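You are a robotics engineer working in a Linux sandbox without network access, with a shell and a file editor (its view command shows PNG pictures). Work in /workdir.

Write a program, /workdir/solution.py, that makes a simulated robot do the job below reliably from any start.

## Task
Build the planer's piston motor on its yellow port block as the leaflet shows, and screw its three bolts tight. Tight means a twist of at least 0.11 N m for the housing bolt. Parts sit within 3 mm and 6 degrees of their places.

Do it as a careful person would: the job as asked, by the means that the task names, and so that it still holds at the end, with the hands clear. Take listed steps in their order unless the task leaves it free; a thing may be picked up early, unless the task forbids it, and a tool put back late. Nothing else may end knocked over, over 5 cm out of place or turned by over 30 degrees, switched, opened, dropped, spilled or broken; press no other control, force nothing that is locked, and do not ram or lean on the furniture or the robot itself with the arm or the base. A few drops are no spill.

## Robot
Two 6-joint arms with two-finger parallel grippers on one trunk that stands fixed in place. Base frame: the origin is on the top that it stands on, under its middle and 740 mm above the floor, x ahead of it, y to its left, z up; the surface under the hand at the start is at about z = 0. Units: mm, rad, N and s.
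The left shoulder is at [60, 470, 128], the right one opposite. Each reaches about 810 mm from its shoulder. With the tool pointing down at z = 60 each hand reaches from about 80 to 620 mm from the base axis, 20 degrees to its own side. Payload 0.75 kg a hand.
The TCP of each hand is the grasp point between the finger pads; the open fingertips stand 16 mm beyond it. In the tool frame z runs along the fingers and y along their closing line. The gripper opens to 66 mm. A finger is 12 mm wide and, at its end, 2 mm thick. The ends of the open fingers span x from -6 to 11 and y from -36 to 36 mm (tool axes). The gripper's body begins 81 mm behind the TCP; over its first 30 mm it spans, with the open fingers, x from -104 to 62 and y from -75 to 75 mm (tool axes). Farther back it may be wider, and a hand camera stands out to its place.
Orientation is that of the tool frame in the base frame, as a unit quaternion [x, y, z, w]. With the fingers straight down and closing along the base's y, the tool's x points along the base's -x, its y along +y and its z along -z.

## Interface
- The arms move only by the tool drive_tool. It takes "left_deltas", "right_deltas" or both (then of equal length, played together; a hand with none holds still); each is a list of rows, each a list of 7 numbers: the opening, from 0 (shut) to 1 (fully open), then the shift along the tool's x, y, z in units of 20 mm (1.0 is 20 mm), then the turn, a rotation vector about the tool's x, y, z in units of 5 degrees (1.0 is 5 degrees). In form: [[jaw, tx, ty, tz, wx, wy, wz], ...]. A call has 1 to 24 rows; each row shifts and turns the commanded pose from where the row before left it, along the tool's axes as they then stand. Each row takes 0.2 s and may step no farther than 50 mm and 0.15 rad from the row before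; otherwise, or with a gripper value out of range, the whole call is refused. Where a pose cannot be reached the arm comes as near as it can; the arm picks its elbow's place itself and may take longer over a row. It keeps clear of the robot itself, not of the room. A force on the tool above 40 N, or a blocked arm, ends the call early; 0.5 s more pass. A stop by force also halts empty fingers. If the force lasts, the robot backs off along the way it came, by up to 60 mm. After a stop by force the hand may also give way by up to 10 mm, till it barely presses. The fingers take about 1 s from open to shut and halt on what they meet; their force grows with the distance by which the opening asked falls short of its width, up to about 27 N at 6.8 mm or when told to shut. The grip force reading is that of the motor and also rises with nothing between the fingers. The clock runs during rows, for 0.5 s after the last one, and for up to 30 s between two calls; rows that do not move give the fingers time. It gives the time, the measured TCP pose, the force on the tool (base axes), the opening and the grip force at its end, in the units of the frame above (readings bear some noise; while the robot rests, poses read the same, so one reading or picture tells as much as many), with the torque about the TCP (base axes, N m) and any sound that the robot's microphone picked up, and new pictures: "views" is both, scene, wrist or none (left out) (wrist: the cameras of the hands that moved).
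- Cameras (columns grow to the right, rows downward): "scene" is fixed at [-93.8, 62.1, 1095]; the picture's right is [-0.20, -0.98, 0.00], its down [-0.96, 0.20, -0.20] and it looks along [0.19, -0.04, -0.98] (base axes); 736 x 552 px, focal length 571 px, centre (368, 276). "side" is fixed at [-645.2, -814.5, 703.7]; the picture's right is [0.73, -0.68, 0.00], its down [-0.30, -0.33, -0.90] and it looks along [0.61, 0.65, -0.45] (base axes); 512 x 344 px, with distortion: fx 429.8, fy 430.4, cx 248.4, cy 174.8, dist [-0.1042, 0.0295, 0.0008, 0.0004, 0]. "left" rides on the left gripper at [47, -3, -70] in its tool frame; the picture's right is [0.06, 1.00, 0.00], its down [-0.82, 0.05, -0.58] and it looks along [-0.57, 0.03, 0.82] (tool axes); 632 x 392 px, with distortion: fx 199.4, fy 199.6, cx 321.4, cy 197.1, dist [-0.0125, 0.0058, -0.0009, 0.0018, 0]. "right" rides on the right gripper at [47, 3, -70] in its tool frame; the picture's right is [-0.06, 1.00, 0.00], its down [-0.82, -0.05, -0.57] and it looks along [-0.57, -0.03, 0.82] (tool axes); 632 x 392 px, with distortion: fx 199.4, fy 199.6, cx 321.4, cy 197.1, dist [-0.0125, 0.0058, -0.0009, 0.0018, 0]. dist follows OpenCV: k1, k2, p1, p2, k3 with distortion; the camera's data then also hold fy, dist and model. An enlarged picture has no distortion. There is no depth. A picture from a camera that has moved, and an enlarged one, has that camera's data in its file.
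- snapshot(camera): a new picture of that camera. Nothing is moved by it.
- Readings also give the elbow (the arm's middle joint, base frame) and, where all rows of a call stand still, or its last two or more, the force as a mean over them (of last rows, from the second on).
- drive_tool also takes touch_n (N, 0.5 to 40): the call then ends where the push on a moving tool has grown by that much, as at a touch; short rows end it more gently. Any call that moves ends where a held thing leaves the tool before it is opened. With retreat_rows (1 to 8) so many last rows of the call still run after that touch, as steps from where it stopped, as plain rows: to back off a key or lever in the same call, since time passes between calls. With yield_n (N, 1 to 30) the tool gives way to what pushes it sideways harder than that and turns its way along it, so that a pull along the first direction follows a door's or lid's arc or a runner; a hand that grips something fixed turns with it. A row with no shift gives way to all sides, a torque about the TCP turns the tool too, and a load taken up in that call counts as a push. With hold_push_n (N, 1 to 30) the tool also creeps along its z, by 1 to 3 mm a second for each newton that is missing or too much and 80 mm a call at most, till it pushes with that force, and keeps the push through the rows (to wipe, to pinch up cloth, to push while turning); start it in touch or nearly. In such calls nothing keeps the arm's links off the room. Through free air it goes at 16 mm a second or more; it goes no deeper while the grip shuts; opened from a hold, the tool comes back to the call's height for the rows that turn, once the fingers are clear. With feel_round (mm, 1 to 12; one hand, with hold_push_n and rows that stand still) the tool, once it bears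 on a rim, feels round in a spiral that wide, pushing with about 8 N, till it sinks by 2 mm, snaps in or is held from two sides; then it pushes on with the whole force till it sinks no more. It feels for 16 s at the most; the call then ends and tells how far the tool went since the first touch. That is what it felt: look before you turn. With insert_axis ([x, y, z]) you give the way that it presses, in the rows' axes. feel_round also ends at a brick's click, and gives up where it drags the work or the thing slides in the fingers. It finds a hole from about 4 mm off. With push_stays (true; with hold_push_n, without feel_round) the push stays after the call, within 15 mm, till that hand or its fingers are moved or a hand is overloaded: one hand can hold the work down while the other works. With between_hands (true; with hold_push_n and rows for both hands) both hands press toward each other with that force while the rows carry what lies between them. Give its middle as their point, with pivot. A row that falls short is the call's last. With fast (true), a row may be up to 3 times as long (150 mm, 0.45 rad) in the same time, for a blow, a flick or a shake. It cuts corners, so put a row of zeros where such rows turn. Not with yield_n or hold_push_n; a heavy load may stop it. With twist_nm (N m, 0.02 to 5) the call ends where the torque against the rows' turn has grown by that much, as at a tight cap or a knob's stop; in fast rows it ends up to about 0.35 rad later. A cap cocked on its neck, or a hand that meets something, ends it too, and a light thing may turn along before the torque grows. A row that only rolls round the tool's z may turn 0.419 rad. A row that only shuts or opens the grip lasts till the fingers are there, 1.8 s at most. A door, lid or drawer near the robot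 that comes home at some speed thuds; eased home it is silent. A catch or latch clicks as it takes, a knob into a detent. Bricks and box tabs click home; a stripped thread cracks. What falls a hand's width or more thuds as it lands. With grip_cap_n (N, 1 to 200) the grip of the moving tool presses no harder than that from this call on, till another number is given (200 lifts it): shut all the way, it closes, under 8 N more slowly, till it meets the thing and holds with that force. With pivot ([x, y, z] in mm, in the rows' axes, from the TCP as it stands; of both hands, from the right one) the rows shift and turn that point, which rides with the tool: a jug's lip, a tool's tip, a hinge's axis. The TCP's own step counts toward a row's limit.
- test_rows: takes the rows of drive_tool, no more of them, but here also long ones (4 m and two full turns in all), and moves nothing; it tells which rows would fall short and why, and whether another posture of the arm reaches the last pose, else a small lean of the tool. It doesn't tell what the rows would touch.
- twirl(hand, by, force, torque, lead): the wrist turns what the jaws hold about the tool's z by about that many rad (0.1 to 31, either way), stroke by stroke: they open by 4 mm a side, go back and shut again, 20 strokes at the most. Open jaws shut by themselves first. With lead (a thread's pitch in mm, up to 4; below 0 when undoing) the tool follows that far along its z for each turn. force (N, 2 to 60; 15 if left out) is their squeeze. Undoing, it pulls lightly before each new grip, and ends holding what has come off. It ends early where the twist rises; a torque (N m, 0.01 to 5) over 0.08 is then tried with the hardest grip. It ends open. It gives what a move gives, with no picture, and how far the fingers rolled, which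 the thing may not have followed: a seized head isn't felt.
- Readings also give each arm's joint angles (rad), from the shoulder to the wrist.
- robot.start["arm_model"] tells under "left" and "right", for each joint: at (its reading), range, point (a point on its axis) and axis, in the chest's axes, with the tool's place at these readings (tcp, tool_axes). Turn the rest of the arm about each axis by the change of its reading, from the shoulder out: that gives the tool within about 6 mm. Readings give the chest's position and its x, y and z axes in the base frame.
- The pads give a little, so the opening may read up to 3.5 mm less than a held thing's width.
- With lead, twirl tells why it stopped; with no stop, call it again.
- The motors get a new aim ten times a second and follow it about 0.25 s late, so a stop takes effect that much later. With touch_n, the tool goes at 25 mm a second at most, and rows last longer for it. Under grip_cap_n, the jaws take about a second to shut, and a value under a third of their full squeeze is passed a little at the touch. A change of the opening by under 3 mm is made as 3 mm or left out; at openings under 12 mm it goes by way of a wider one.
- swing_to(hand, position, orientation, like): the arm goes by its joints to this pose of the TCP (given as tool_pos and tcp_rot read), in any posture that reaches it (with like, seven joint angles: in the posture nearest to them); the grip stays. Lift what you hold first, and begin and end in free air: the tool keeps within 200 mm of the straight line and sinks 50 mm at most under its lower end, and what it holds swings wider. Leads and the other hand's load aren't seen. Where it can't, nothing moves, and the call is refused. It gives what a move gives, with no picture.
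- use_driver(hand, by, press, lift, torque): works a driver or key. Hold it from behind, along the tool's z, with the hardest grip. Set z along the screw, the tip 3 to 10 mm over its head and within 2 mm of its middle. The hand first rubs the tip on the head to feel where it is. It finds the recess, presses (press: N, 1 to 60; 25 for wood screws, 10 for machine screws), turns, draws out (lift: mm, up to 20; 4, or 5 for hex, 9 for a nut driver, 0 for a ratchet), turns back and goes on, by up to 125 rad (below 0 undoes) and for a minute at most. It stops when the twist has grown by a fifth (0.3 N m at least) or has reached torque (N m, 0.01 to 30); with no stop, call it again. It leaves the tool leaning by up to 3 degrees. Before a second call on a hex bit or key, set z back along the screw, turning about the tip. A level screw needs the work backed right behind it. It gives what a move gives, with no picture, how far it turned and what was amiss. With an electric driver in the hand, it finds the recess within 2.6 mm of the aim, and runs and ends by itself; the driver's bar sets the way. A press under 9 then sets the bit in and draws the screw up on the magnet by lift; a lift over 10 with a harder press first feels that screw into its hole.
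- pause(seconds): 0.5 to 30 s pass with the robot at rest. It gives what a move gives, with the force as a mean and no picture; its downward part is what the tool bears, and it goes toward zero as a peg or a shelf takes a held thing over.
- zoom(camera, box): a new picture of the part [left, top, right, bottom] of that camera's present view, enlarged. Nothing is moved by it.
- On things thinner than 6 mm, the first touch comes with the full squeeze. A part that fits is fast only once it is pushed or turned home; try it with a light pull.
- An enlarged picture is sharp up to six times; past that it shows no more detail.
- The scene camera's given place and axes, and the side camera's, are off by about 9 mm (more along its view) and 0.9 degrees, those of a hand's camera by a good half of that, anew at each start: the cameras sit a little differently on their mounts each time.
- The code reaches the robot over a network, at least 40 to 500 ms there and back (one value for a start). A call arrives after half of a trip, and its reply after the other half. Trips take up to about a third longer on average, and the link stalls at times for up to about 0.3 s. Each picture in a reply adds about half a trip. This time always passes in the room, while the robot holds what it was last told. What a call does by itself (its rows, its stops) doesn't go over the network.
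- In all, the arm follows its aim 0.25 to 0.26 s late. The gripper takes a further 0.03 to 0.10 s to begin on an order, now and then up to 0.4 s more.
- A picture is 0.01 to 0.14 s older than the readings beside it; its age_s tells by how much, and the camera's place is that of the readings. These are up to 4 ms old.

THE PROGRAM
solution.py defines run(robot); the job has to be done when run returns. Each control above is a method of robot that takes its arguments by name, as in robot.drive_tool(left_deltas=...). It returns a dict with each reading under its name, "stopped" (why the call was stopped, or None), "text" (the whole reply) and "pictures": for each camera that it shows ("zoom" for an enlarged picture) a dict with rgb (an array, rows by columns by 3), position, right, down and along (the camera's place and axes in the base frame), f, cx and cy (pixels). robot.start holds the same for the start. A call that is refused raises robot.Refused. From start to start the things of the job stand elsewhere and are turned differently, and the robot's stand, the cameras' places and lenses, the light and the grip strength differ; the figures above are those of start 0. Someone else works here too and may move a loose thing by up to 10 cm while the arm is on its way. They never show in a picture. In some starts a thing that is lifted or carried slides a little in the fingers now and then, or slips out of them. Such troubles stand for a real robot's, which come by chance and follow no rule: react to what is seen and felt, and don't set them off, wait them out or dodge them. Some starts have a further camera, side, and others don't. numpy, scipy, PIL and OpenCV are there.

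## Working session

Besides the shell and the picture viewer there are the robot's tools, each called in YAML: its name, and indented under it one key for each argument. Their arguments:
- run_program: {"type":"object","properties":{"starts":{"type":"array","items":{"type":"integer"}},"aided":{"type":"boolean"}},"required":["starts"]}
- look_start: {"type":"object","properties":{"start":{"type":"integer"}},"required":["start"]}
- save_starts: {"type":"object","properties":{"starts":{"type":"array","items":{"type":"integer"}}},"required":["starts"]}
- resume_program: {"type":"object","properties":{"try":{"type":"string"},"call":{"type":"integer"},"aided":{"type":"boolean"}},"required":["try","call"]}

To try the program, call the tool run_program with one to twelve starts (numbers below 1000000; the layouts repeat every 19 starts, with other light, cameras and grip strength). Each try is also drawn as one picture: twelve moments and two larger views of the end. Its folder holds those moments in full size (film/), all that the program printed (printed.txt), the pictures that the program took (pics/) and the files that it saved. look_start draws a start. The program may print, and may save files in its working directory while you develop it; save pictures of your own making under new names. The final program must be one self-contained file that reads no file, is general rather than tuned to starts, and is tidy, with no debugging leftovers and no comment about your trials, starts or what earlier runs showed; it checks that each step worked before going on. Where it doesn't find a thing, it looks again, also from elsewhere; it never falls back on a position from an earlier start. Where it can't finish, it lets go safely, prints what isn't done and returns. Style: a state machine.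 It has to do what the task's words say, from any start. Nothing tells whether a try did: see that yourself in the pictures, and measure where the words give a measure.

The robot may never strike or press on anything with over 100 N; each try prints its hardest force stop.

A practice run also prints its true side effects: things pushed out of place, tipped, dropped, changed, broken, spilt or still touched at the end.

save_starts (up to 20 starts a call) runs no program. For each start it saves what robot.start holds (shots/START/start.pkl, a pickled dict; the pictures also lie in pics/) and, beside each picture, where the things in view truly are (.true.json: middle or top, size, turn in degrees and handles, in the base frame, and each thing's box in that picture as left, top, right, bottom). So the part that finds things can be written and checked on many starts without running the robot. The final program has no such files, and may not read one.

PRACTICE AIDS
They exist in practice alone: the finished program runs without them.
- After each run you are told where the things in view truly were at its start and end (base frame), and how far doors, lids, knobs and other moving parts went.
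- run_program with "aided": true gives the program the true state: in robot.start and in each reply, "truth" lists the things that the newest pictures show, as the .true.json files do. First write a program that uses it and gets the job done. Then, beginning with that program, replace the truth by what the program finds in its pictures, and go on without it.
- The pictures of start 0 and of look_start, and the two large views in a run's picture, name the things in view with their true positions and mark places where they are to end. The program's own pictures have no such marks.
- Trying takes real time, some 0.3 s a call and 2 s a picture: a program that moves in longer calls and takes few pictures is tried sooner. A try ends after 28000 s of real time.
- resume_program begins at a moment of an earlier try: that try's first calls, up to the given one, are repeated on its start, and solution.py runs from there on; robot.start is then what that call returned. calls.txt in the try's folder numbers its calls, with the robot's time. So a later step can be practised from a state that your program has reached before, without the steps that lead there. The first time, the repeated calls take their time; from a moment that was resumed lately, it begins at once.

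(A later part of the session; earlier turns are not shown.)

run_program:
  starts: [59,61,67,3,8,10]

```text
start 59: the program ran to its end; ended at 1041 s after 454 calls; force stops 0; side effects: motor piston is still touched; picture: runs/054_start59/film.png
truly, at the start (base frame, mm): valve plate middle [75.0, 145.0, 16.0], turned -70.0 degrees; cylinder barrel middle [161.0, 146.0, 24.0], turned -96.0 degrees; ball guide middle [236.0, 163.0, 7.0], turned -112.0 degrees; piston retainer middle [75.0, 235.0, 15.0], turned -90.0 degrees; motor piston middle [59.0, -169.0, 29.0], turned -90.0 degrees; motor piston middle [59.0, -215.0, 29.0], turned -90.0 degrees; motor piston middle [59.0, -261.0, 29.0], turned -90.0 degrees; motor piston middle [105.0, -169.0, 29.0], turned -90.0 degrees; motor piston middle [105.0, -215.0, 29.0], turned -90.0 degrees; motor piston middle [105.0, -261.0, 29.0], turned -90.0 degrees; motor piston middle [151.0, -169.0, 29.0], turned -90.0 degrees; motor piston middle [151.0, -215.0, 29.0], turned -90.0 degrees; motor piston middle [151.0, -261.0, 29.0], turned -90.0 degrees; drive shaft middle [250.0, -166.0, 58.0], turned -90.0 degrees; thrust plate middle [75.0, 325.0, 16.0], turned -90.0 degrees; motor housing middle [286.0, 265.0, 49.0], turned -102.0 degrees
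truly, at the end (base frame, mm): valve plate middle [210.0, 0.0, 51.0], turned -90.0 degrees; cylinder barrel middle [210.0, 0.0, 77.0], turned -91.0 degrees; ball guide middle [210.0, 0.0, 100.0], turned -130.0 degrees; piston retainer middle [210.0, -1.0, 103.0], turned -131.0 degrees; motor piston middle [214.0, 20.0, 102.0], turned -111.0 degrees; motor piston middle [227.0, 13.0, 85.0], turned -109.0 degrees; motor piston middle [231.0, -1.0, 85.0], turned -111.0 degrees; motor piston middle [105.0, -169.0, 29.0], turned -90.0 degrees; motor piston middle [105.0, -215.0, 29.0], turned -90.0 degrees; motor piston middle [105.0, -261.0, 29.0], turned -90.0 degrees; motor piston middle [151.0, -169.0, 29.0], turned -90.0 degrees; motor piston middle [151.0, -215.0, 29.0], turned -90.0 degrees; motor piston middle [151.0, -261.0, 29.0], turned -90.0 degrees; drive shaft middle [250.0, -166.0, 58.0], turned -90.0 degrees; thrust plate middle [75.0, 325.0, 16.0], turned -90.0 degrees; motor housing middle [286.0, 265.0, 49.0], turned -102.0 degrees
Trouble: the cylinder barrel is not where it should be
Trouble: stopped in row 16 (left hand): the held thing left the tool; the commanded pose is now the measured one
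Trouble: stopped in row 13 (left hand): the held thing left the tool; the commanded pose is now the measured one
Traceback (most recent call last):
  File "solution.py", line 939, in follow
    self.drive(aims + [aims[-1]] * 2 + [aims[-1] - heading * play])
    ~~~~~~~~~~^^^^^^^^^^^^^^^^^^^^^^^^^^^^^^^^^^^^^^^^^^^^^^^^^^^^^
  File "solution.py", line 886, in drive
    stop = self.play(self.rows(aims), aims[-1])
  File "solution.py", line 893, in play
    reply = self.robot.drive_tool(**{self.name + "_deltas": rows[first:first + 24]}, **options)
  File "solution.py", line 2124, in g
    if time.time()-T0>CAP[0]: raise TimeoutError('dev cap')
                              ^^^^^^^^^^^^^^^^^^^^^^^^^^^^^
TimeoutError: dev cap
calls 455 wall 1505 cpu 277

start 61: the program ran to its end; ended at 1001 s after 514 calls; force stops 0; side effects: motor shaft is still touched; picture: runs/054_start61/film.png
truly, at the start (base frame, mm): valve plate middle [75.0, 145.0, 16.0], turned -70.0 degrees; cylinder barrel middle [165.0, 177.0, 24.0], turned -84.0 degrees; ball guide middle [237.0, 138.0, 7.0], turned -82.0 degrees; piston retainer middle [75.0, 235.0, 15.0], turned -90.0 degrees; motor piston middle [59.0, -169.0, 29.0], turned -90.0 degrees; motor piston middle [59.0, -215.0, 29.0], turned -90.0 degrees; motor piston middle [59.0, -261.0, 29.0], turned -90.0 degrees; motor piston middle [105.0, -169.0, 29.0], turned -90.0 degrees; motor piston middle [105.0, -215.0, 29.0], turned -90.0 degrees; motor piston middle [105.0, -261.0, 29.0], turned -90.0 degrees; motor piston middle [151.0, -169.0, 29.0], turned -90.0 degrees; motor piston middle [151.0, -215.0, 29.0], turned -90.0 degrees; motor piston middle [151.0, -261.0, 29.0], turned -90.0 degrees;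 drive shaft middle [250.0, -166.0, 58.0], turned -90.0 degrees; thrust plate middle [75.0, 325.0, 16.0], turned -90.0 degrees; motor housing middle [255.0, 313.0, 49.0], turned -98.0 degrees
truly, at the end (base frame, mm): valve plate middle [210.0, 0.0, 51.0], turned -90.0 degrees; cylinder barrel middle [210.0, 0.0, 77.0], turned -90.0 degrees; ball guide middle [210.0, 0.0, 100.0], turned -90.0 degrees; piston retainer middle [210.0, 0.0, 103.0], turned -90.0 degrees; motor piston middle [214.0, 21.0, 85.0], turned -51.0 degrees; motor piston middle [227.0, 14.0, 85.0], turned -82.0 degrees; motor piston middle [232.0, 0.0, 85.0], turned -111.0 degrees; motor piston middle [190.0, -7.0, 85.0], turned -96.0 degrees; motor piston middle [190.0, 7.0, 85.0], turned -95.0 degrees; motor piston middle [199.0, 19.0, 85.0], turned -137.0 degrees; motor piston middle [227.0, -14.0, 85.0], turned -119.0 degrees; motor piston middle [214.0, -21.0, 85.0], turned -164.0 degrees; motor piston middle [200.0, -19.0, 85.0], turned -43.0 degrees; drive shaft middle [210.0, 1.0, 117.0], turned -89.0 degrees; thrust plate middle [75.0, 325.0, 16.0], turned -90.0 degrees; motor housing middle [255.0, 313.0, 49.0], turned -98.0 degrees
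Trouble: stopped in row 6 (left hand): the held thing left the tool; the commanded pose is now the measured one
Trouble: stopped in row 7 (right hand): the held thing left the tool; the commanded pose is now the measured one
Traceback (most recent call last):
  File "solution.py", line 939, in follow
    self.drive(aims + [aims[-1]] * 2 + [aims[-1] - heading * play])
    ~~~~~~~~~~^^^^^^^^^^^^^^^^^^^^^^^^^^^^^^^^^^^^^^^^^^^^^^^^^^^^^
  File "solution.py", line 886, in drive
    stop = self.play(self.rows(aims), aims[-1])
  File "solution.py", line 893, in play
    reply = self.robot.drive_tool(**{self.name + "_deltas": rows[first:first + 24]}, **options)
  File "solution.py", line 2124, in g
    if time.time()-T0>CAP[0]: raise TimeoutError('dev cap')
                              ^^^^^^^^^^^^^^^^^^^^^^^^^^^^^
TimeoutError: dev cap
calls 515 wall 1502 cpu 208

start 67: the program ran to its end; ended at 852 s after 481 calls; force stops 0; side effects: motor piston is still touched; picture: runs/054_start67/film.png
truly, at the start (base frame, mm): valve plate middle [75.0, 145.0, 16.0], turned -70.0 degrees; cylinder barrel middle [174.0, 145.0, 24.0], turned -101.0 degrees; ball guide middle [255.0, 147.0, 7.0], turned -67.0 degrees; piston retainer middle [75.0, 235.0, 15.0], turned -90.0 degrees; motor piston middle [59.0, -169.0, 29.0], turned -90.0 degrees; motor piston middle [59.0, -215.0, 29.0], turned -90.0 degrees; motor piston middle [59.0, -261.0, 29.0], turned -90.0 degrees; motor piston middle [105.0, -169.0, 29.0], turned -90.0 degrees; motor piston middle [105.0, -215.0, 29.0], turned -90.0 degrees; motor piston middle [105.0, -261.0, 29.0], turned -90.0 degrees; motor piston middle [151.0, -169.0, 29.0], turned -90.0 degrees; motor piston middle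 [151.0, -215.0, 29.0], turned -90.0 degrees; motor piston middle [151.0, -261.0, 29.0], turned -90.0 degrees; drive shaft middle [250.0, -166.0, 58.0], turned -90.0 degrees; thrust plate middle [75.0, 325.0, 16.0], turned -90.0 degrees; motor housing middle [273.0, 266.0, 49.0], turned -49.0 degrees
truly, at the end (base frame, mm): valve plate middle [210.0, 0.0, 51.0], turned -90.0 degrees; cylinder barrel middle [210.0, 0.0, 77.0], turned -85.0 degrees; ball guide middle [210.0, 0.0, 100.0], turned -75.0 degrees; piston retainer middle [210.0, 1.0, 103.0], turned -84.0 degrees; motor piston middle [212.0, 22.0, 85.0], turned -129.0 degrees; motor piston middle [225.0, 16.0, 85.0], turned -79.0 degrees; motor piston middle [231.0, 2.0, 85.0], turned -103.0 degrees; motor piston middle [190.0, -9.0, 85.0], turned -97.0 degrees; motor piston middle [189.0, 6.0, 85.0], turned -95.0 degrees; motor piston middle [197.0, 18.0, 85.0], turned -132.0 degrees; motor piston middle [228.0, -11.0, 123.0], turned -115.0 degrees; motor piston middle [216.0, -20.0, 85.0], turned -159.0 degrees; motor piston middle [201.0, -19.0, 85.0], turned -37.0 degrees; drive shaft middle [250.0, -166.0, 58.0], turned -90.0 degrees; thrust plate middle [75.0, 325.0, 16.0], turned -90.0 degrees; motor housing middle [273.0, 266.0, 49.0], turned -49.0 degrees
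Trouble: the cylinder barrel is not where it should be
Traceback (most recent call last):
  File "solution.py", line 939, in follow
    self.drive(aims + [aims[-1]] * 2 + [aims[-1] - heading * play])
    ~~~~~~~~~~^^^^^^^^^^^^^^^^^^^^^^^^^^^^^^^^^^^^^^^^^^^^^^^^^^^^^
  File "solution.py", line 886, in drive
    stop = self.play(self.rows(aims), aims[-1])
  File "solution.py", line 893, in play
    reply = self.robot.drive_tool(**{self.name + "_deltas": rows[first:first + 24]}, **options)
  File "solution.py", line 2124, in g
    if time.time()-T0>CAP[0]: raise TimeoutError('dev cap')
                              ^^^^^^^^^^^^^^^^^^^^^^^^^^^^^
TimeoutError: dev cap
calls 482 wall 1502 cpu 217

start 3: the program ran to its end; ended at 956 s after 435 calls; force stops 0; side effects: none; picture: runs/054_start3/film.png
truly, at the start (base frame, mm): valve plate middle [75.0, 145.0, 16.0], turned -70.0 degrees; cylinder barrel middle [174.0, 146.0, 24.0], turned -76.0 degrees; ball guide middle [307.0, 158.0, 7.0], turned -117.0 degrees; piston retainer middle [75.0, 235.0, 15.0], turned -90.0 degrees; motor piston middle [59.0, -169.0, 29.0], turned -90.0 degrees; motor piston middle [59.0, -215.0, 29.0], turned -90.0 degrees; motor piston middle [59.0, -261.0, 29.0], turned -90.0 degrees; motor piston middle [105.0, -169.0, 29.0], turned -90.0 degrees; motor piston middle [105.0, -215.0, 29.0], turned -90.0 degrees; motor piston middle [105.0, -261.0, 29.0], turned -90.0 degrees; motor piston middle [151.0, -169.0, 29.0], turned -90.0 degrees; motor piston middle [151.0, -215.0, 29.0], turned -90.0 degrees; motor piston middle [151.0, -261.0, 29.0], turned -90.0 degrees; drive shaft middle [250.0, -166.0, 58.0], turned -90.0 degrees; thrust plate middle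 [75.0, 325.0, 16.0], turned -90.0 degrees; motor housing middle [290.0, 276.0, 49.0], turned -80.0 degrees
truly, at the end (base frame, mm): valve plate middle [210.0, 0.0, 51.0], turned -90.0 degrees; cylinder barrel middle [210.0, 0.0, 77.0], turned -94.0 degrees; ball guide middle [211.0, 0.0, 100.0], turned -145.0 degrees; piston retainer middle [210.0, 0.0, 103.0], turned -94.0 degrees; motor piston middle [216.0, 21.0, 85.0], turned -106.0 degrees; motor piston middle [228.0, 13.0, 85.0], turned -117.0 degrees; motor piston middle [232.0, -2.0, 85.0], turned -105.0 degrees; motor piston middle [190.0, -5.0, 85.0], turned -105.0 degrees; motor piston middle [191.0, 9.0, 85.0], turned -89.0 degrees; motor piston middle [201.0, 19.0, 85.0], turned -90.0 degrees; motor piston middle [151.0, -169.0, 29.0], turned -90.0 degrees; motor piston middle [213.0, -22.0, 85.0], turned -100.0 degrees; motor piston middle [198.0, -18.0, 85.0], turned -95.0 degrees; drive shaft middle [250.0, -166.0, 58.0], turned -90.0 degrees; thrust plate middle [75.0, 325.0, 16.0], turned -90.0 degrees; motor housing middle [290.0, 276.0, 49.0], turned -80.0 degrees
Traceback (most recent call last):
  File "solution.py", line 1182, in spot
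    if self.look(arm, [*marks, thing], [thing], margin)[-1] <= least:
       ~~~~~~~~~^^^^^^^^^^^^^^^^^^^^^^^^^^^^^^^^^^^^^^^
  File "solution.py", line 1175, in look
    view = self.picture(arm, np.vstack([thing.corners(margin) for thing in focus]))
  File "solution.py", line 1083, in picture
    view = View(self.robot.zoom(camera=eye.name, box=box)["pictures"]["zoom"])
                ~~~~~~~~~~~~~~~^^^^^^^^^^^^^^^^^^^^^^^^^^
  File "solution.py", line 2124, in g
    if time.time()-T0>CAP[0]: raise TimeoutError('dev cap')
                              ^^^^^^^^^^^^^^^^^^^^^^^^^^^^^
TimeoutError: dev cap
calls 436 wall 1500 cpu 174

start 8: the program ran to its end; ended at 796 s after 469 calls; force stops 0; side effects: none; picture: runs/054_start8/film.png
truly, at the start (base frame, mm): valve plate middle [75.0, 145.0, 16.0], turned -70.0 degrees; cylinder barrel middle [199.0, 162.0, 24.0], turned -87.0 degrees; ball guide middle [266.0, 154.0, 7.0], turned -113.0 degrees; piston retainer middle [75.0, 239.0, 15.0], turned -89.0 degrees; motor piston middle [59.0, -169.0, 29.0], turned -90.0 degrees; motor piston middle [59.0, -215.0, 29.0], turned -90.0 degrees; motor piston middle [59.0, -261.0, 29.0], turned -90.0 degrees; motor piston middle [105.0, -169.0, 29.0], turned -90.0 degrees; motor piston middle [105.0, -215.0, 29.0], turned -90.0 degrees; motor piston middle [105.0, -261.0, 29.0], turned -90.0 degrees; motor piston middle [151.0, -169.0, 29.0], turned -90.0 degrees; motor piston middle [151.0, -215.0, 29.0], turned -90.0 degrees; motor piston middle [151.0, -261.0, 29.0], turned -90.0 degrees; drive shaft middle [250.0, -166.0, 58.0], turned -90.0 degrees; thrust plate middle [75.0, 325.0, 16.0], turned -90.0 degrees; motor housing middle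 [295.0, 296.0, 49.0], turned -66.0 degrees
truly, at the end (base frame, mm): valve plate middle [210.0, 0.0, 51.0], turned -90.0 degrees; cylinder barrel middle [210.0, 0.0, 77.0], turned -88.0 degrees; ball guide middle [210.0, 0.0, 100.0], turned -128.0 degrees; piston retainer middle [210.0, 0.0, 103.0], turned -88.0 degrees; motor piston middle [213.0, 21.0, 85.0], turned -95.0 degrees; motor piston middle [226.0, 14.0, 85.0], turned -117.0 degrees; motor piston middle [231.0, 0.0, 85.0], turned -120.0 degrees; motor piston middle [190.0, -8.0, 85.0], turned -102.0 degrees; motor piston middle [190.0, 6.0, 85.0], turned -97.0 degrees; motor piston middle [199.0, 18.0, 85.0], turned -101.0 degrees; motor piston middle [132.0, -177.0, 24.0], turned 110.0 degrees; motor piston middle [214.0, -22.0, 85.0], turned -86.0 degrees; motor piston middle [200.0, -19.0, 85.0], turned -75.0 degrees; drive shaft middle [250.0, -166.0, 58.0], turned -90.0 degrees; thrust plate middle [75.0, 325.0, 16.0], turned -90.0 degrees; motor housing middle [295.0, 296.0, 49.0], turned -66.0 degrees
Trouble: stopped in row 6 (left hand): the held thing left the tool; the commanded pose is now the measured one
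Trouble: stopped in row 9 (left hand): the held thing left the tool; the commanded pose is now the measured one
Trouble: stopped in row 7 (right hand): the held thing left the tool; the commanded pose is now the measured one
Traceback (most recent call last):
  File "solution.py", line 1447, in hover
    self.travel(arm, pointing_down((*place, height), heading))
    ~~~~~~~~~~~^^^^^^^^^^^^^^^^^^^^^^^^^^^^^^^^^^^^^^^^^^^^^^^
  File "solution.py", line 1433, in travel
    arm.settle()
    ~~~~~~~~~~^^
  File "solution.py", line 1027, in settle
    reply = self.robot.swing_to(
  File "solution.py", line 2124, in g
    if time.time()-T0>CAP[0]: raise TimeoutError('dev cap')
                              ^^^^^^^^^^^^^^^^^^^^^^^^^^^^^
TimeoutError: dev cap
calls 470 wall 1500 cpu 200

start 10: the program ran to its end; ended at 881 s after 497 calls; force stops 0; side effects: motor shaft is still touched; picture: runs/054_start10/film.png
truly, at the start (base frame, mm): valve plate middle [75.0, 145.0, 16.0], turned -70.0 degrees; cylinder barrel middle [174.0, 145.0, 24.0], turned -101.0 degrees; ball guide middle [255.0, 147.0, 7.0], turned -67.0 degrees; piston retainer middle [75.0, 235.0, 15.0], turned -90.0 degrees; motor piston middle [59.0, -169.0, 29.0], turned -90.0 degrees; motor piston middle [59.0, -215.0, 29.0], turned -90.0 degrees; motor piston middle [59.0, -261.0, 29.0], turned -90.0 degrees; motor piston middle [105.0, -169.0, 29.0], turned -90.0 degrees; motor piston middle [105.0, -215.0, 29.0], turned -90.0 degrees; motor piston middle [105.0, -261.0, 29.0], turned -90.0 degrees; motor piston middle [151.0, -169.0, 29.0], turned -90.0 degrees; motor piston middle [151.0, -215.0, 29.0], turned -90.0 degrees; motor piston middle [151.0, -261.0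, 29.0], turned -90.0 degrees; drive shaft middle [250.0, -166.0, 58.0], turned -90.0 degrees; thrust plate middle [75.0, 325.0, 16.0], turned -90.0 degrees; motor housing middle [273.0, 266.0, 49.0], turned -49.0 degrees
truly, at the end (base frame, mm): valve plate middle [210.0, 0.0, 51.0], turned -90.0 degrees; cylinder barrel middle [210.0, 0.0, 77.0], turned -86.0 degrees; ball guide middle [210.0, 1.0, 100.0], turned -75.0 degrees; piston retainer middle [210.0, 0.0, 103.0], turned -87.0 degrees; motor piston middle [212.0, 22.0, 85.0], turned -130.0 degrees; motor piston middle [226.0, 15.0, 85.0], turned -112.0 degrees; motor piston middle [231.0, 2.0, 85.0], turned -110.0 degrees; motor piston middle [190.0, -8.0, 85.0], turned -100.0 degrees; motor piston middle [190.0, 7.0, 85.0], turned -97.0 degrees; motor piston middle [198.0, 18.0, 85.0], turned -95.0 degrees; motor piston middle [227.0, -12.0, 85.0], turned -120.0 degrees; motor piston middle [215.0, -21.0, 85.0], turned -100.0 degrees; motor piston middle [201.0, -19.0, 85.0], turned -38.0 degrees; drive shaft middle [211.0, 1.0, 125.0], turned -86.0 degrees; thrust plate middle [75.0, 325.0, 16.0], turned -90.0 degrees; motor housing middle [273.0, 266.0, 49.0], turned -49.0 degrees
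Traceback (most recent call last):
  File "solution.py", line 939, in follow
    self.drive(aims + [aims[-1]] * 2 + [aims[-1] - heading * play])
    ~~~~~~~~~~^^^^^^^^^^^^^^^^^^^^^^^^^^^^^^^^^^^^^^^^^^^^^^^^^^^^^
  File "solution.py", line 886, in drive
    stop = self.play(self.rows(aims), aims[-1])
  File "solution.py", line 893, in play
    reply = self.robot.drive_tool(**{self.name + "_deltas": rows[first:first + 24]}, **options)
  File "solution.py", line 2124, in g
    if time.time()-T0>CAP[0]: raise TimeoutError('dev cap')
                              ^^^^^^^^^^^^^^^^^^^^^^^^^^^^^
TimeoutError: dev cap
calls 498 wall 1501 cpu 189
```

```bash
cd /workdir; for s in 59 61 67 3 8 10; do echo == $s; grep -E "FORCED|TURNED|TROUBLE|CONFIRM|COMB|SWUNG" runs/054_start$s/notes.txt | cut -c1-170; done
```

```text
== 59
[91] TROUBLE fetch cylinder barrel 18 Trouble('the cylinder barrel is not where it should be')
[100] CONFIRM cylinder barrel False [0. 0.] [157.72 146.37  23.96] 0 -> [157.72 146.37  23.96] 0
[104] COMB [ 58.  46. 258. 246.] 0 [[144.0, 227.0, 27.0], [144.0, 227.0, 27.0], [144.0, 227.0, 27.0]]
[112] CONFIRM cylinder barrel True [0.68 0.63] [144.   226.85  26.57] 0 -> [143.88 227.02  25.01] 0
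[188] TROUBLE fit piston retainer 16 Trouble('stopped in row 16 (left hand): the held thing left the tool; the commanded pose is now the measured one')
[198] CONFIRM piston retainer False [0.44 0.47] [206.46  -1.54 103.59] 0 -> [206.46  -1.54 103.59] 0
[206] CONFIRM piston retainer False [0.42 0.41] [206.28  -1.64 108.65] 0 -> [206.28  -1.64 108.65] 0
[214] CONFIRM piston retainer False [0.03 0.04] [189.64  28.48  14.92] 0 -> [189.64  28.48  14.92] 0
[222] CONFIRM piston retainer False [0.04 0.04] [ 72.58 234.77  14.92] 0 -> [ 72.58 234.77  14.92] 0
[226] COMB [ 90. -72. 290. 128.] 0 []
[230] COMB [ 90. -72. 290. 128.] -1.3 []
[234] COMB [137. -80. 293.  80.] 0 []
[238] COMB [137.  80. 293. 240.] 0 [[132.0, 184.0, 7.0], [132.0, 184.0, 5.0], [132.0, 184.0, 5.0]]
[246] CONFIRM piston retainer True [0.61 0.59] [132.36 183.89   6.84] 5 -> [131.94 183.2    2.53] 1
[266] TROUBLE fit piston retainer 16 Trouble('stopped in row 13 (left hand): the held thing left the tool; the commanded pose is now the measured one')
[276] CONFIRM piston retainer False [0.44 0.46] [206.17  -1.82 103.62] 0 -> [206.17  -1.82 103.62] 0
[284] CONFIRM piston retainer False [0.42 0.41] [206.16  -1.81 108.66] 0 -> [206.16  -1.81 108.66] 0
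[292] CONFIRM piston retainer False [0. 0.] [189.3   35.25   1.53] 0 -> [189.3   35.25   1.53] 0
[300] CONFIRM piston retainer False [0.   0.01] [131.78 182.79   1.53] 0 -> [131.78 182.79   1.53] 0
[304] COMB [ 89. -65. 289. 135.] 0 [[172.0, 117.0, 5.0], [172.0, 117.0, 5.0], [172.0, 117.0, 5.0]]
[312] CONFIRM piston retainer True [0.63 0.58] [171.63 116.65   5.02] 5 -> [171.4  116.52   1.56] 1
[455] TROUBLE fit piston 13 TimeoutError('dev cap')
== 61
[151] TROUBLE fit piston retainer 16 Trouble('stopped in row 6 (left hand): the held thing left the tool; the commanded pose is now the measured one')
[161] CONFIRM piston retainer True [0.55 0.6 ] [ 91.68 215.91  14.95] 0 -> [ 81.21 233.67  14.34] 0
[342] FORCED turn -21.1 at piston 4
[346] TURNED -2.6 to -2.9
[358] TROUBLE fetch piston 10 Trouble('stopped in row 7 (right hand): the held thing left the tool; the commanded pose is now the measured one')
[368] CONFIRM piston True [0.57 0.59] [ 108.32 -171.03   28.14] 0 -> [ 108.32 -170.1    28.84] 0
[426] FORCED turn 19.1 at piston 6
[482] FORCED turn 21.1 at piston 8
[486] TURNED 2.5 to 1.0
[515] TROUBLE fit drive shaft 6 TimeoutError('dev cap')
== 67
[87] TROUBLE fetch cylinder barrel 18 Trouble('the cylinder barrel is not where it should be')
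[96] CONFIRM cylinder barrel False [0. 0.] [177.66 143.37  24.02] 0 -> [177.66 143.37  24.02] 0
[100] COMB [ 78.  43. 278. 243.] 0 [[152.0, 222.0, 26.0], [152.0, 222.0, 26.0], [152.0, 222.0, 26.0]]
[108] CONFIRM cylinder barrel True [0.55 0.5 ] [152.11 222.    26.06] 2 -> [152.15 222.31  25.61] 0
[365] FORCED turn 23.4 at piston 4
[369] TURNED 2.9 to 4.2
[394] FORCED turn -9.2 at piston 5
[482] TROUBLE fit piston 7 TimeoutError('dev cap')
== 3
[196] FORCED turn -18.4 at piston 0
[200] TURNED -3.0 to -2.6
[227] FORCED turn -15.7 at piston 1
[231] TURNED -3.1 to -5.2
[287] TURNED 2.1 to -2.7
[299] TURNED -3.9 to -6.5
[423] FORCED turn 22.1 at piston 7
[436] TROUBLE fetch piston 7 TimeoutError('dev cap')
== 8
[69] TROUBLE fit valve plate 19 Trouble('stopped in row 6 (left hand): the held thing left the tool; the commanded pose is now the measured one')
[79] CONFIRM valve plate True [0.7  0.72] [215.42   2.3   50.59] 0 -> [214.82   0.97  50.69] 0
[92] TROUBLE fetch cylinder barrel 18 Trouble('stopped in row 9 (left hand): the held thing left the tool; the commanded pose is now the measured one')
[102] CONFIRM cylinder barrel True [0.71 0.65] [202.11 162.88  23.97] 0 -> [200.79 164.09  24.39] 0
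[207] TURNED 2.0 to 2.6
[211] FORCED turn 8.3 at piston 0
[277] FORCED turn -16.6 at piston 2
[343] FORCED turn 20.5 at piston 4
[412] FORCED turn 18.6 at piston 6
[463] TROUBLE fit piston 7 Trouble('stopped in row 7 (right hand): the held thing left the tool; the commanded pose is now the measured one')
[470] TROUBLE find piston 7 TimeoutError('dev cap')
    MERITS.clear(); r=_confirm(self,thing,guess,*a); note('CONFIRM',thing.shape.name,r,np.array([m for t,m in MERITS if t is thing]),apply(guess,thing.shape.middle),'%.0f
== 10
[204] FORCED turn 18.5 at piston 0
[208] TURNED 2.1 to 0.9
[235] FORCED turn 20.3 at piston 1
[239] TURNED 5.2 to 6.1
[269] TURNED -2.3 to 4.1
[310] FORCED turn -20.8 at piston 3
[407] FORCED turn -23.5 at piston 6
[498] TROUBLE fit drive shaft 6 TimeoutError('dev cap')
```

```bash
cd /workdir; ./build.sh final; cat src/20_vision.py; cat dev/d2.py dev/raw.py dev/lib.py | head -120
```

```text
2102 solution.py
# --------------------------------------------------------------------------------------- vision

class View:
    """A picture without distortion. `mask` marks the pixels to ignore, such as those of the fingers."""

    def __init__(self, picture):
        self.rgb = picture["rgb"]
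        self.f = picture["f"]
        self.centre = np.array([picture["cx"], picture["cy"]]) - 0.5
        axes = np.array([picture["right"], picture["down"], picture["along"]], float).T
        self.given = pose(picture["position"], Rotation.from_matrix(axes).as_matrix())
        self.image = cv2.GaussianBlur(32 * np.sqrt(self.rgb.astype(np.float32) + 16), (0, 0), 0.8)
        self.lightness = 2 * np.log(np.median(self.image[::8, ::8, 1]))
        self.mask = np.zeros(self.rgb.shape[:2], np.uint8)

    def project(self, points):
        """Pixels of points given in the camera's frame."""
        return self.f * points[..., :2] / np.maximum(points[..., 2:], 1.0) + self.centre

    def shows(self, pixels, border=3):
        height, width = self.mask.shape
        u, v = np.round(pixels).astype(int).T
        inside = (u >= border) & (u < width - border) & (v >= border) & (v < height - border)
        inside[inside] = self.mask[v[inside], u[inside]] == 0
        return inside

    def sample(self, image, pixels):
        u, v = (np.ascontiguousarray(pixels[..., i], np.float32) for i in (0, 1))
        return cv2.remap(image, u, v, cv2.INTER_LINEAR, borderMode=cv2.BORDER_REPLICATE)

    def tints(self, pixels):
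        """How much warmer than wood the colour is, and how black: both cold and darker than most of the picture."""
        red, green, blue = np.moveaxis(2 * np.log(self.sample(self.image, pixels)), -1, 0)
        warmth, darkness = red - blue - 0.35, np.clip((self.lightness - green) / 0.7, 0, 1)
        return np.dstack([np.clip(warmth, -0.3, 0.55), darkness * np.clip((-0.1 - warmth) / 0.3, 0, 1)])

    def normals(self, points, tangents):
        """Pixels of edge points, and the edges' normals in the picture."""
        pixels = self.project(points)
        step = self.project(points + 0.01 * tangents) - pixels
        step /= np.linalg.norm(step, axis=1, keepdims=True) + 1e-12
        return pixels, np.c_[step[:, 1], -step[:, 0]]

    def crossings(self, pixels, normals, reach):
        """Offsets and strengths (0 to 1) of the picture's edges that cross the given normals."""
        offsets = np.arange(-reach - 2, reach + 3, dtype=float)
        along = np.c_[-normals[:, 1], normals[:, 0]]
        line = pixels[:, None] + offsets[:, None] * normals[:, None]
        left, middle, right = (self.sample(self.image, line + k * along[:, None]) for k in (-1.2, 0, 1.2))
        smooth = (left + middle + right) / 3
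        slope = np.linalg.norm(smooth[:, 2:] - smooth[:, :-2], axis=2) / 2
        askew = np.linalg.norm(right - left, axis=2)[:, 2:-2] / 2.4
        before, here, after = slope[:, :-2], slope[:, 1:-1], slope[:, 2:]
        peak = (here > before) & (here >= after)
        shift = np.where(peak, 0.5 * (before - after) / np.minimum(before - 2 * here + after, -1e-6), 0)
        clear = np.maximum(here - 1.5 * askew, 0)
        return offsets[2:-2] + shift, np.where(peak, clear ** 2 / (clear ** 2 + 12.0 ** 2), 0)


def visible_edges(view, shape, T, others=()):
    """The shape's edge points that the view shows, with their directions, in the camera's frame.

    T is its pose in that frame. `others` lists what may hide it, as (shape, pose less T's position).
    """
    points, tangents = shape.contours(inv(T)[:3, 3])
    points, tangents = apply(T, points), tangents @ T[:3, :3].T
    keep = np.flatnonzero((points[:, 2] > 10) & view.shows(view.project(points)))
    screens = [(screen, pose(T[:3, 3]) @ place, -1.0) for screen, place in others]
    for screen, place, slack in screens + [(shape, T, 0.12)]:
        back = inv(place)
        keep = keep[~screen.hides(apply(back, points[keep]), back[:3, 3], slack)]
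    return points[keep], tangents[keep]


class Fit:
    """A pose in the camera's frame, and what the picture tells of it.

    `support` (0 to 1) is how well the picture bears it out at `count` edge points; `merit` is that
    less a toll for straying from where it was expected.
    """

    def __init__(self, T, count=0, support=0.0, merit=0.0, information=np.zeros((6, 6))):
        self.T, self.count, self.support, self.merit, self.information = T, count, support, merit, information


def pixel_jacobian(view, points, normals, origin):
    """How edge points move along their normals under a twist about `origin`."""
    scale = view.f / points[:, 2:]
    pull = scale * np.c_[normals, -(normals * points[:, :2]).sum(axis=1) / points[:, 2]]
    return np.c_[pull, np.cross(points - origin, pull)]


def fit_edges(view, shape, T, prior, doubt, others, blur):
    """Refines a pose T whose edges may be off by `blur` pixels. `doubt` is the prior's covariance."""
    stiffness = np.linalg.inv(doubt)
    for stage, sigma in enumerate([s for s in (8, 5, 3, 2, 1.4) if s <= blur] + [1.0, 0.8]):
        if stage % 2 == 0:
            points, tangents = visible_edges(view, shape, T, others)
            if len(points) < 12:
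                return Fit(prior)
            local, local_tangents = apply(inv(T), points), tangents @ T[:3, :3]
        anchors, normals = view.normals(apply(T, local), local_tangents @ T[:3, :3].T)
        offsets, strengths = view.crossings(anchors, normals, int(2.5 * sigma + 2))
        for _ in range(6):
            points = apply(T, local)
            gaps = offsets - ((view.project(points) - anchors) * normals).sum(axis=1)[:, None]
            votes = strengths * np.exp(-0.5 * (gaps / sigma) ** 2)
            total = votes.sum(axis=1)
            pulls = (votes * gaps).sum(axis=1) / (total + 1e-9)
            weights = total / (total + 0.25) / (6 * sigma ** 2)
            J = pixel_jacobian(view, points, normals, T[:3, 3])
            information = J.T @ (J * weights[:, None])
            T = moved(T, np.linalg.solve(information + stiffness,
                                         J.T @ (weights * pulls) + stiffness @ twist_between(T, prior)))
    support, stray = votes.max(axis=1).mean(), twist_between(prior, T)
    return Fit(T, len(points), support, support - 0.004 * stray @ stiffness @ stray, information)


def shift_search(view, points, tangents, reach):
    """The turn about the camera, by up to `reach` pixels, that lays edge points best on the picture's edges."""
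    pixels, normals = view.normals(points, tangents)
    scale = min(1.0, 24 / reach)
    reach = int(np.ceil(reach * scale))
    field = edge_field(cv2.resize(view.image, None, fx=scale, fy=scale, interpolation=cv2.INTER_AREA))
    field = cv2.copyMakeBorder(field, *[reach + 1] * 4, cv2.BORDER_CONSTANT, value=0)
    u, v = np.round((pixels + 0.5) * scale - 0.5).astype(int).T + 1
    template = np.zeros((np.ptp(v) + 1, np.ptp(u) + 1, 2), np.float32)
    np.add.at(template, (v - v.min(), u - u.min()), doubled(normals))
    window = field[v.min():v.max() + 2 * reach + 1, u.min():u.max() + 2 * reach + 1]
    shift = (np.array(cv2.minMaxLoc(cv2.matchTemplate(window, template, cv2.TM_CCORR))[3]) - reach) / scale
    middle = pixels.mean(axis=0) - view.centre
    a, b = (np.r_[p, view.f] / np.linalg.norm(np.r_[p, view.f]) for p in (middle, middle + shift))
    return rot(np.cross(a, b))


def locate(view, shape, prior, doubt, others=()):
    """Fits a shape that is expected at `prior`, searching as widely as the covariance `doubt` asks."""
    points, tangents = visible_edges(view, shape, prior, others)
    if len(points) < 12:
        return Fit(prior)
    J = pixel_jacobian(view, points, view.normals(points, tangents)[1], prior[:3, 3])
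    blur = np.sqrt(((J @ doubt) * J).sum(axis=1).max())
    axis = prior[:3, 2]
    swing = min(2 * np.sqrt(axis @ doubt[3:, 3:] @ axis), shape.period / 2)
    count = int(swing * shape.radius / 3 + 0.5)
    seeds = [prior @ upright(yaw=yaw) for yaw in np.arange(-count, count + 1) * swing / (count + 0.5)]
    lean = np.sqrt(np.linalg.eigvalsh(prior[:3, :2].T @ doubt[3:, 3:] @ prior[:3, :2])[0])
    if lean * shape.height > 8:
        seeds += [prior @ pose(rotation=rot([x, y, 0])) for x, y in np.r_[ring(0.7 * lean, 6), ring(1.4 * lean, 10)]]
    fits = []
    for T in seeds:
        fits.append(fit_edges(view, shape, T, prior, doubt, others, min(blur + 1, 3)))
        points, tangents = visible_edges(view, shape, T, others)
        if blur > 3 and len(points) >= 12:
            turn = shift_search(view, points, tangents, 2.5 * blur)
            T = pose(turn @ T[:3, 3], (turn if blur > 25 else np.eye(3)) @ T[:3, :3])
            fits.append(fit_edges(view, shape, T, prior, doubt, others, 2 + blur / 4))
    return max(fits, key=lambda fit: fit.merit)


def tint_pattern(shape, eye):
    """Points on a rod and beside it, as seen from the eye, with weights for their tints."""
    side, points, weights = np.cross(UP, eye) / np.hypot(*eye[:2]), [], []
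    for z0, z1, on, beside, tint in TINTS[shape][1]:
        for offsets, sign in (([on, 0.6 * on], 1), ([beside, beside + 2], -1)):
            patch = [UP * z + side * y for z in np.arange(z0, z1, 2) for y in np.r_[offsets, np.negative(offsets)]]
            points += patch
            weights += [np.multiply(tint, sign / len(patch))] * len(patch)
    return np.array(points), np.array(weights)


def tint_merit(view, shape, T):
    """What the colours say for (above 0) or against a rod that is seen from the side at T."""
    points, weights = tint_pattern(shape, inv(T)[:3, 3])
    pixels = view.project(apply(T, points))
    return (weights * view.tints(pixels[None])[0])[view.shows(pixels)].sum() - TINTS[shape][0]


def doubled(directions):
    """Directions as vectors at twice their angle, so that opposite ones are alike."""
    x, y = directions[..., 0], directions[..., 1]
    return np.stack([x * x - y * y, 2 * x * y], axis=-1)


def edge_field(image, soften=1.0):
    """Each pixel's edge direction as a doubled vector, of length near 1 on a clear edge."""
    slopes = np.stack([cv2.Sobel(image, cv2.CV_32F, 1, 0), cv2.Sobel(image, cv2.CV_32F, 0, 1)], axis=-1) / 8
    field = doubled(slopes).sum(axis=2) / ((slopes ** 2).sum(axis=(2, 3)) + 14.0 ** 2)[..., None]
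    return cv2.GaussianBlur(field.astype(np.float32), (0, 0), soften)


def attitudes(shape, floors, tilts, step):
    """Poses of a shape that rests on a floor with its middle over the origin, `step` mm apart at its ends."""
    poses = []
    for tilt in tilts:
        lever = max(shape.height * np.sin(tilt), shape.radius) / 2 if tilt else shape.radius
        for yaw in np.arange(0, (2 * np.pi if tilt else shape.period) + 1e-6, step / lever):
            T = pose(rotation=rot(UP * yaw) @ rot([0, tilt, 0])) @ pose(-shape.middle)
            poses += [raised(T, floor - shape.bottom(T)) for floor in floors]
    return poses


def flattened(shape, T, eye):
    """What a shape should look like from the eye, cast onto the nearest of a few levels.

    Gives points there, each with the weights for its edge's doubled direction and for its tints.
    """
    local = apply(inv(T), eye)
    points, tangents = shape.contours(local)
    shown = ~shape.hides(points, local, 0.12)
    points, tangents = apply(T, points[shown]), tangents[shown] @ T[:3, :3].T
    tangents = tangents - (eye - points) / (eye - points)[:, 2:] * tangents[:, 2:]
    lengths = np.linalg.norm(tangents, axis=1, keepdims=True) + 1e-9
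    weights = np.c_[-doubled(tangents / lengths) * np.minimum(lengths, 1), np.zeros((len(points), 2))]
    weights /= np.sqrt(np.minimum(lengths, 1).sum())
    if shape in RODS:
        patch, tints = tint_pattern(shape, local)
        points, weights = np.r_[points, apply(T, patch)], np.r_[weights, np.c_[0 * tints, 12 * tints]]
    rays = (eye - points) / (eye - points)[:, 2:]
    return np.round(points + rays * (np.round(points[:, 2:] / 6) * 6 - points[:, 2:]), 3), weights


def plan_search(view, camera, shape, floors, tilts, area, count):
    """The `count` places in an area (x0, y0, x1, y1) where a shape matches the picture best, as (score, pose)."""
    cell = np.clip(max(shape.radius, shape.height / 2) / 28, 1.0, 2.5)
    eye = camera[:3, 3] - np.array([area[0] + area[2], area[1] + area[3], 0]) / 2
    margin = int((max(shape.radius, shape.height / 2 * any(tilts)) + 16) / cell)
    xs, ys = (area[i] + cell * np.arange(-margin, int((area[i + 2] - area[i]) / cell) + margin + 1) for i in (0, 1))
    grid = np.stack(np.meshgrid(xs, ys), axis=-1)
    image = cv2.GaussianBlur(view.image, (0, 0), max(0.3, 0.4 * cell * view.f / np.linalg.norm(eye)))

    @functools.lru_cache(None)
    def field(z):
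        pixels = view.project(apply(inv(camera), np.dstack([grid, np.full(grid.shape[:2], z)])))
        shown = view.shows(pixels.reshape(-1, 2)).reshape(*grid.shape[:2], 1)
        return np.dstack([edge_field(view.sample(image, pixels)), view.tints(pixels)]) * shown

    poses = attitudes(shape, floors, tilts, 2 * cell)
    height, width = len(ys) - 2 * margin, len(xs) - 2 * margin
    best, owner = np.full((height, width), -1.0), 0
    for index, T in enumerate(poses):
        points, weights = flattened(shape, T, eye)
        cells, score = np.clip(np.round(points[:, :2] / cell).astype(int) + margin, 0, 2 * margin), 0
        for z in np.unique(points[:, 2]):
            u, v = cells[points[:, 2] == z].T
            template = np.zeros((np.ptp(v) + 1, np.ptp(u) + 1, 4), np.float32)
            np.add.at(template, (v - v.min(), u - u.min()), weights[points[:, 2] == z])
            window = field(z)[v.min():v.max() + height, u.min():u.max() + width]
            score = score + cv2.matchTemplate(window, template, cv2.TM_CCORR)
        best, owner = np.maximum(best, score), np.where(score > best, index, owner)
    places = []
    for _ in range(count):
        v, u = np.unravel_index(best.argmax(), best.shape)
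        places.append((best[v, u], pose((xs[u + margin], ys[v + margin], 0)) @ poses[owner[v, u]]))
        cv2.circle(best, (int(u), int(v)), int(15 / cell), -1.0, -1)
    return places
from lib import *
# d2.py k cols RUN:call ...   (r before the call = raw)
k=float(sys.argv[1]); cols=int(sys.argv[2]); R={}; ims=[]
for a in sys.argv[3:]:
    n,c=a.split(':'); n=n if '_' in n else '%s_start%s'%tuple(n.split('/')); r=R.setdefault(n,None) or Run(n); R[n]=r
    t,im=r.draw(int(c),k) if not c.startswith('r') else (c,cv2.resize(r.view(int(c[1:])).rgb,None,fx=k,fy=k,interpolation=cv2.INTER_CUBIC))
    ims.append((n+' '+t[:60],im))
sheet(ims,'/workdir/pics/c1.png',cols,int(632*k),int(392*k))
from lib import *
# raw.py k cols RUN/START call call a-b ... : raw zoom pictures of a final-build try, by call number
def zoomfiles(d):
    calls=[int(l.split()[0]) for l in open(d+'/calls.txt') if l.split()[3].startswith('zoom')]
    f=sorted(glob.glob(d+'/pics/*_zoom.png'),key=lambda n:int(os.path.basename(n).split('_')[0]))
    return dict(zip(calls,f[-len(calls):]))
if __name__=='__main__':
    k=float(sys.argv[1]); cols=int(sys.argv[2]); d='/workdir/runs/%s_start%s'%tuple(sys.argv[3].split('/')); Z=zoomfiles(d); ims=[]
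    for a in sys.argv[4:]:
        lo,hi=(a.split('-')*2)[:2]
        for c in Z:
            if int(lo)<=c<=int(hi): ims.append((str(c),cv2.resize(np.array(Image.open(Z[c]).convert('RGB')),(int(632*k),int(392*k)),interpolation=cv2.INTER_AREA)))
    sheet(ims,'/workdir/pics/c1.png',cols,int(632*k),int(392*k))
import glob,sys,pickle,json,os,time
sys.path.insert(0,'/workdir/dev')
for _f in sorted(glob.glob('/workdir/src/*.py')): exec(compile(open(_f).read(),_f,'exec'))
from show import load,pics,sheet
from PIL import Image
np.set_printoptions(linewidth=200,suppress=True,precision=2)
SH={v.name:v for v in list(globals().values()) if isinstance(v,Shape)}
class Run:
    def __init__(s,name):
        s.dir=glob.glob('/workdir/runs/'+name)[0]; s.log,s.fits=pickle.load(open(s.dir+'/log.pkl','rb')); s.by={e[0]:e for e in s.log}
        z=s.zooms(); f=sorted(glob.glob(s.dir+'/pics/*_zoom.png'),key=lambda n:int(os.path.basename(n).split('_')[0])); s.files=dict(zip(z,f[-len(z):]))
    def zooms(s): return [e[0] for e in s.log if e[1]=='zoom']
    def view(s,call):
        p=dict(s.by[call][4]['cam']); p['rgb']=np.array(Image.open(s.files[call]).convert('RGB')); v=View(p); v.call=call
        for f in s.fits:
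            if f['call']==call: v.mask=cv2.imdecode(f['mask'],0); break
        return v
    def draw(s,call,k=1.5,prior=False,crop=None):
        v=s.view(call); im=cv2.resize(v.rgb,None,fx=k,fy=k,interpolation=cv2.INTER_CUBIC); t=str(call)
        for f in s.fits:
            if f['call']==call and f['shape'] in SH:
                oth=[(SH[n],T) for n,T in f['others'] if n in SH]
                if prior: overlay(v,SH[f['shape']],f['prior'],oth,k,(255,0,0),im)
                overlay(v,SH[f['shape']],f['T'],oth,k,(0,255,0),im); t+=' %s %.2f'%(f['shape'].split()[-1],f['support'])
        return t,im
def overlay(view,shape,T,others=(),k=2,color=(0,255,0),im=None):
    if im is None: im=cv2.resize(view.rgb,None,fx=k,fy=k,interpolation=cv2.INTER_CUBIC)
    p,t=visible_edges(view,shape,T,others)
    for u,v in np.round((view.project(p)+.5)*k-.5).astype(int): im[v,u]=color
    return im
def crop_to(im,view,shape,T,k=2,pad=20):
    p,t=visible_edges(view,shape,T); q=(view.project(p)+.5)*k
    a=np.maximum(q.min(0)-pad,0).astype(int); b=(q.max(0)+pad).astype(int)
    return im[a[1]:b[1],a[0]:b[0]]
def rectify(v,T,w,z0,z1,k=8,gain=1.0):
    """view resampled on the plane through the part's axis that faces the camera, with a mm grid"""
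    eye=inv(T)[:3,3]; d=eye[:2]/np.hypot(*eye[:2]); side=np.array([-d[1],d[0],0])
    xs=np.arange(-w,w,1/k); zs=np.arange(z1,z0,-1/k); P=xs[None,:,None]*side+zs[:,None,None]*UP
    im=v.sample(v.rgb,v.project(apply(T,P))); im=(255*(im/255.)**(1/gain)).astype('u1')
    for z in range(int(z0)+1,int(z1)):
        y=int((z1-z)*k); im[y,:(16 if z%5==0 else 6)]=(255,0,0); im[y,-(16 if z%5==0 else 6):]=(255,0,0)
        if z%5==0:
            im[y,::4]=(255,0,0); cv2.putText(im,str(z),(17,y+4),0,.4,(255,0,255))
    for x in range(-int(w)+1,int(w)):
        u=int((x+w)*k); im[::(4 if x%5==0 else 10**9),u]=(0,255,0)
        for z in range(int(z0)//10*10+10,int(z1),10): y=int((z1-z)*k); im[max(y-3,0):y+3,u]=(0,255,0)
    return im,np.hypot(*eye[:2]),eye[2]
def samples(runs,shape,least=0.2,cam=None,minf=0):
    out=[]
    for name in runs:
        r=Run(name)
        for f in r.fits:
            c=r.by[f['call']][3]['camera']
            if f['shape']==shape and f['support']>least and c!='scene' and r.by[f['call']][4]['cam']['f']>minf:
                out.append([r.view(f['call']),f['T'].copy(),[(SH[n],T) for n,T in f['others'] if n in SH],name[:3]+name[9:]+':%d'%f['call'],f['prior']])
    return out
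def bundle(make,p0,S,sigmas=(4,3,2,2,1.4,1.4,1,1,.8,.8),sp=1.5,pose_sd=(10,10,10,.05,.05,.05),use_prior=False):
    names=list(p0); th=np.array([p0[k] for k in names],float); t0=th.copy(); n=len(th)
    for sigma in sigmas:
        sh=make(**dict(zip(names,th))); alt=[make(**dict(zip(names,th+1e-4*np.eye(n)[i]))) for i in range(n)]
        N=n+6*len(S); A=np.zeros((N,N)); b=np.zeros(N); A[:n,:n]=np.eye(n)/sp**2; b[:n]=(t0-th)/sp**2; sup=[]
        for k,s in enumerate(S):
            v,T,oth=s[:3]; eye=inv(T)[:3,3]; P,Tn=sh.contours(eye); pts=apply(T,P); keep=np.flatnonzero((pts[:,2]>10)&v.shows(v.project(pts)))
            for (sc,pl),sl in [(o,-1.0) for o in oth]+[((sh,T),0.12)]:
                bk=inv(pl); keep=keep[~sc.hides(apply(bk,pts[keep]),bk[:3,3],sl)]
            pts=pts[keep]; an,no=v.normals(pts,Tn[keep]@T[:3,:3].T); off,st=v.crossings(an,no,int(2.5*sigma+2))
            vo=st*np.exp(-.5*(off/sigma)**2); tot=vo.sum(1); pull=(vo*off).sum(1)/(tot+1e-9); w=tot/(tot+.25)/(6*sigma**2); sup.append(vo.max(1).mean())
            J=pixel_jacobian(v,pts,no,T[:3,3]); D=np.zeros((len(keep),n))
            for i,a in enumerate(alt):
                Q=list(a.contours(eye))[0]
                if len(Q)==len(P): D[:,i]=(J[:,:3]*((Q-P)[keep]@T[:3,:3].T)).sum(1)/1e-4
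            idx=np.r_[np.arange(n),n+6*k+np.arange(6)]; M=np.c_[D,J]
            A[np.ix_(idx,idx)]+=M.T@(M*w[:,None]); b[idx]+=M.T@(w*pull)
            K=np.linalg.inv(spread(T,pose_sd)); A[np.ix_(idx[n:],idx[n:])]+=K
            if use_prior: b[idx[n:]]+=K@twist_between(T,s[4])
        d=np.linalg.solve(A,b)*1.3; th=th+d[:n]
        for k,s in enumerate(S): s[1]=moved(s[1],d[n+6*k:n+6*k+6])
    sd=np.sqrt(np.diag(np.linalg.inv(A))[:n]); print(' '.join('%s=%.2f(%.2f)'%x for x in zip(names,th,sd))); print(' support',np.array(sup))
    return make(**dict(zip(names,th))),dict(zip(names,th))
def show_fits(sh,S,path='/workdir/pics/c1.png',cols=3,w=632,h=392,k=2):
    sheet([(s[3],crop_to(overlay(s[0],sh,s[1],s[2],k),s[0],sh,s[1],k)) for s in S],path,cols,w,h)
class _U(pickle.Unpickler):
    def persistent_load(s,i):
        if i[0] in('robot','none'): return None
        if i[0]=='class': return globals()[i[1]]
        return SH[i[1]]
def state(path): return _U(open(path,'rb')).load()
```

```bash
cd /workdir; cat runs/048_start57/printed.txt | tail -20; ls runs/048_start57/film; sed -n 655,680p runs/048_start57/calls.txt | cut -c1-120; wc -l runs/048_start57/calls.txt
```

```text
Trouble: stopped in row 18 (left hand): the held thing left the tool; the commanded pose is now the measured one
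Trouble: stopped in row 6 (right hand): the held thing left the tool; the commanded pose is now the measured one
Trouble: stopped in row 6 (right hand): the held thing left the tool; the commanded pose is now the measured one
Trouble: stopped in row 7 (left hand): the held thing left the tool; the commanded pose is now the measured one
Trouble: the motor housing is nowhere to be seen
Not fitted: motor housing, housing bolt, housing bolt, housing bolt
Bolts not tight: 3
00_0s.png
01_79s.png
02_120s.png
03_193s.png
04_309s.png
05_504s.png
06_692s.png
07_950s.png
08_1175s.png
09_1508s.png
10_1787s.png
11_2236s.png
655 1077.7 s drive_tool
656 1079.7 s drive_tool
657 1079.7 s zoom
658 1081.5 s drive_tool
659 1082.6 s drive_tool
660 1082.7 s zoom
661 1086.1 s drive_tool
662 1088.7 s drive_tool
663 1090.0 s drive_tool
664 1091.6 s drive_tool
665 1092.4 s swing_to
666 1094.8 s drive_tool
667 1094.8 s zoom
668 1095.3 s zoom
669 1101.8 s swing_to
670 1106.3 s drive_tool
671 1106.3 s zoom
672 1107.1 s zoom
673 1113.7 s swing_to
674 1118.2 s drive_tool
675 1118.2 s zoom
676 1118.3 s zoom
677 1124.5 s swing_to
678 1129.0 s drive_tool
679 1129.0 s zoom
680 1129.1 s zoom
816 runs/048_start57/calls.txt
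```

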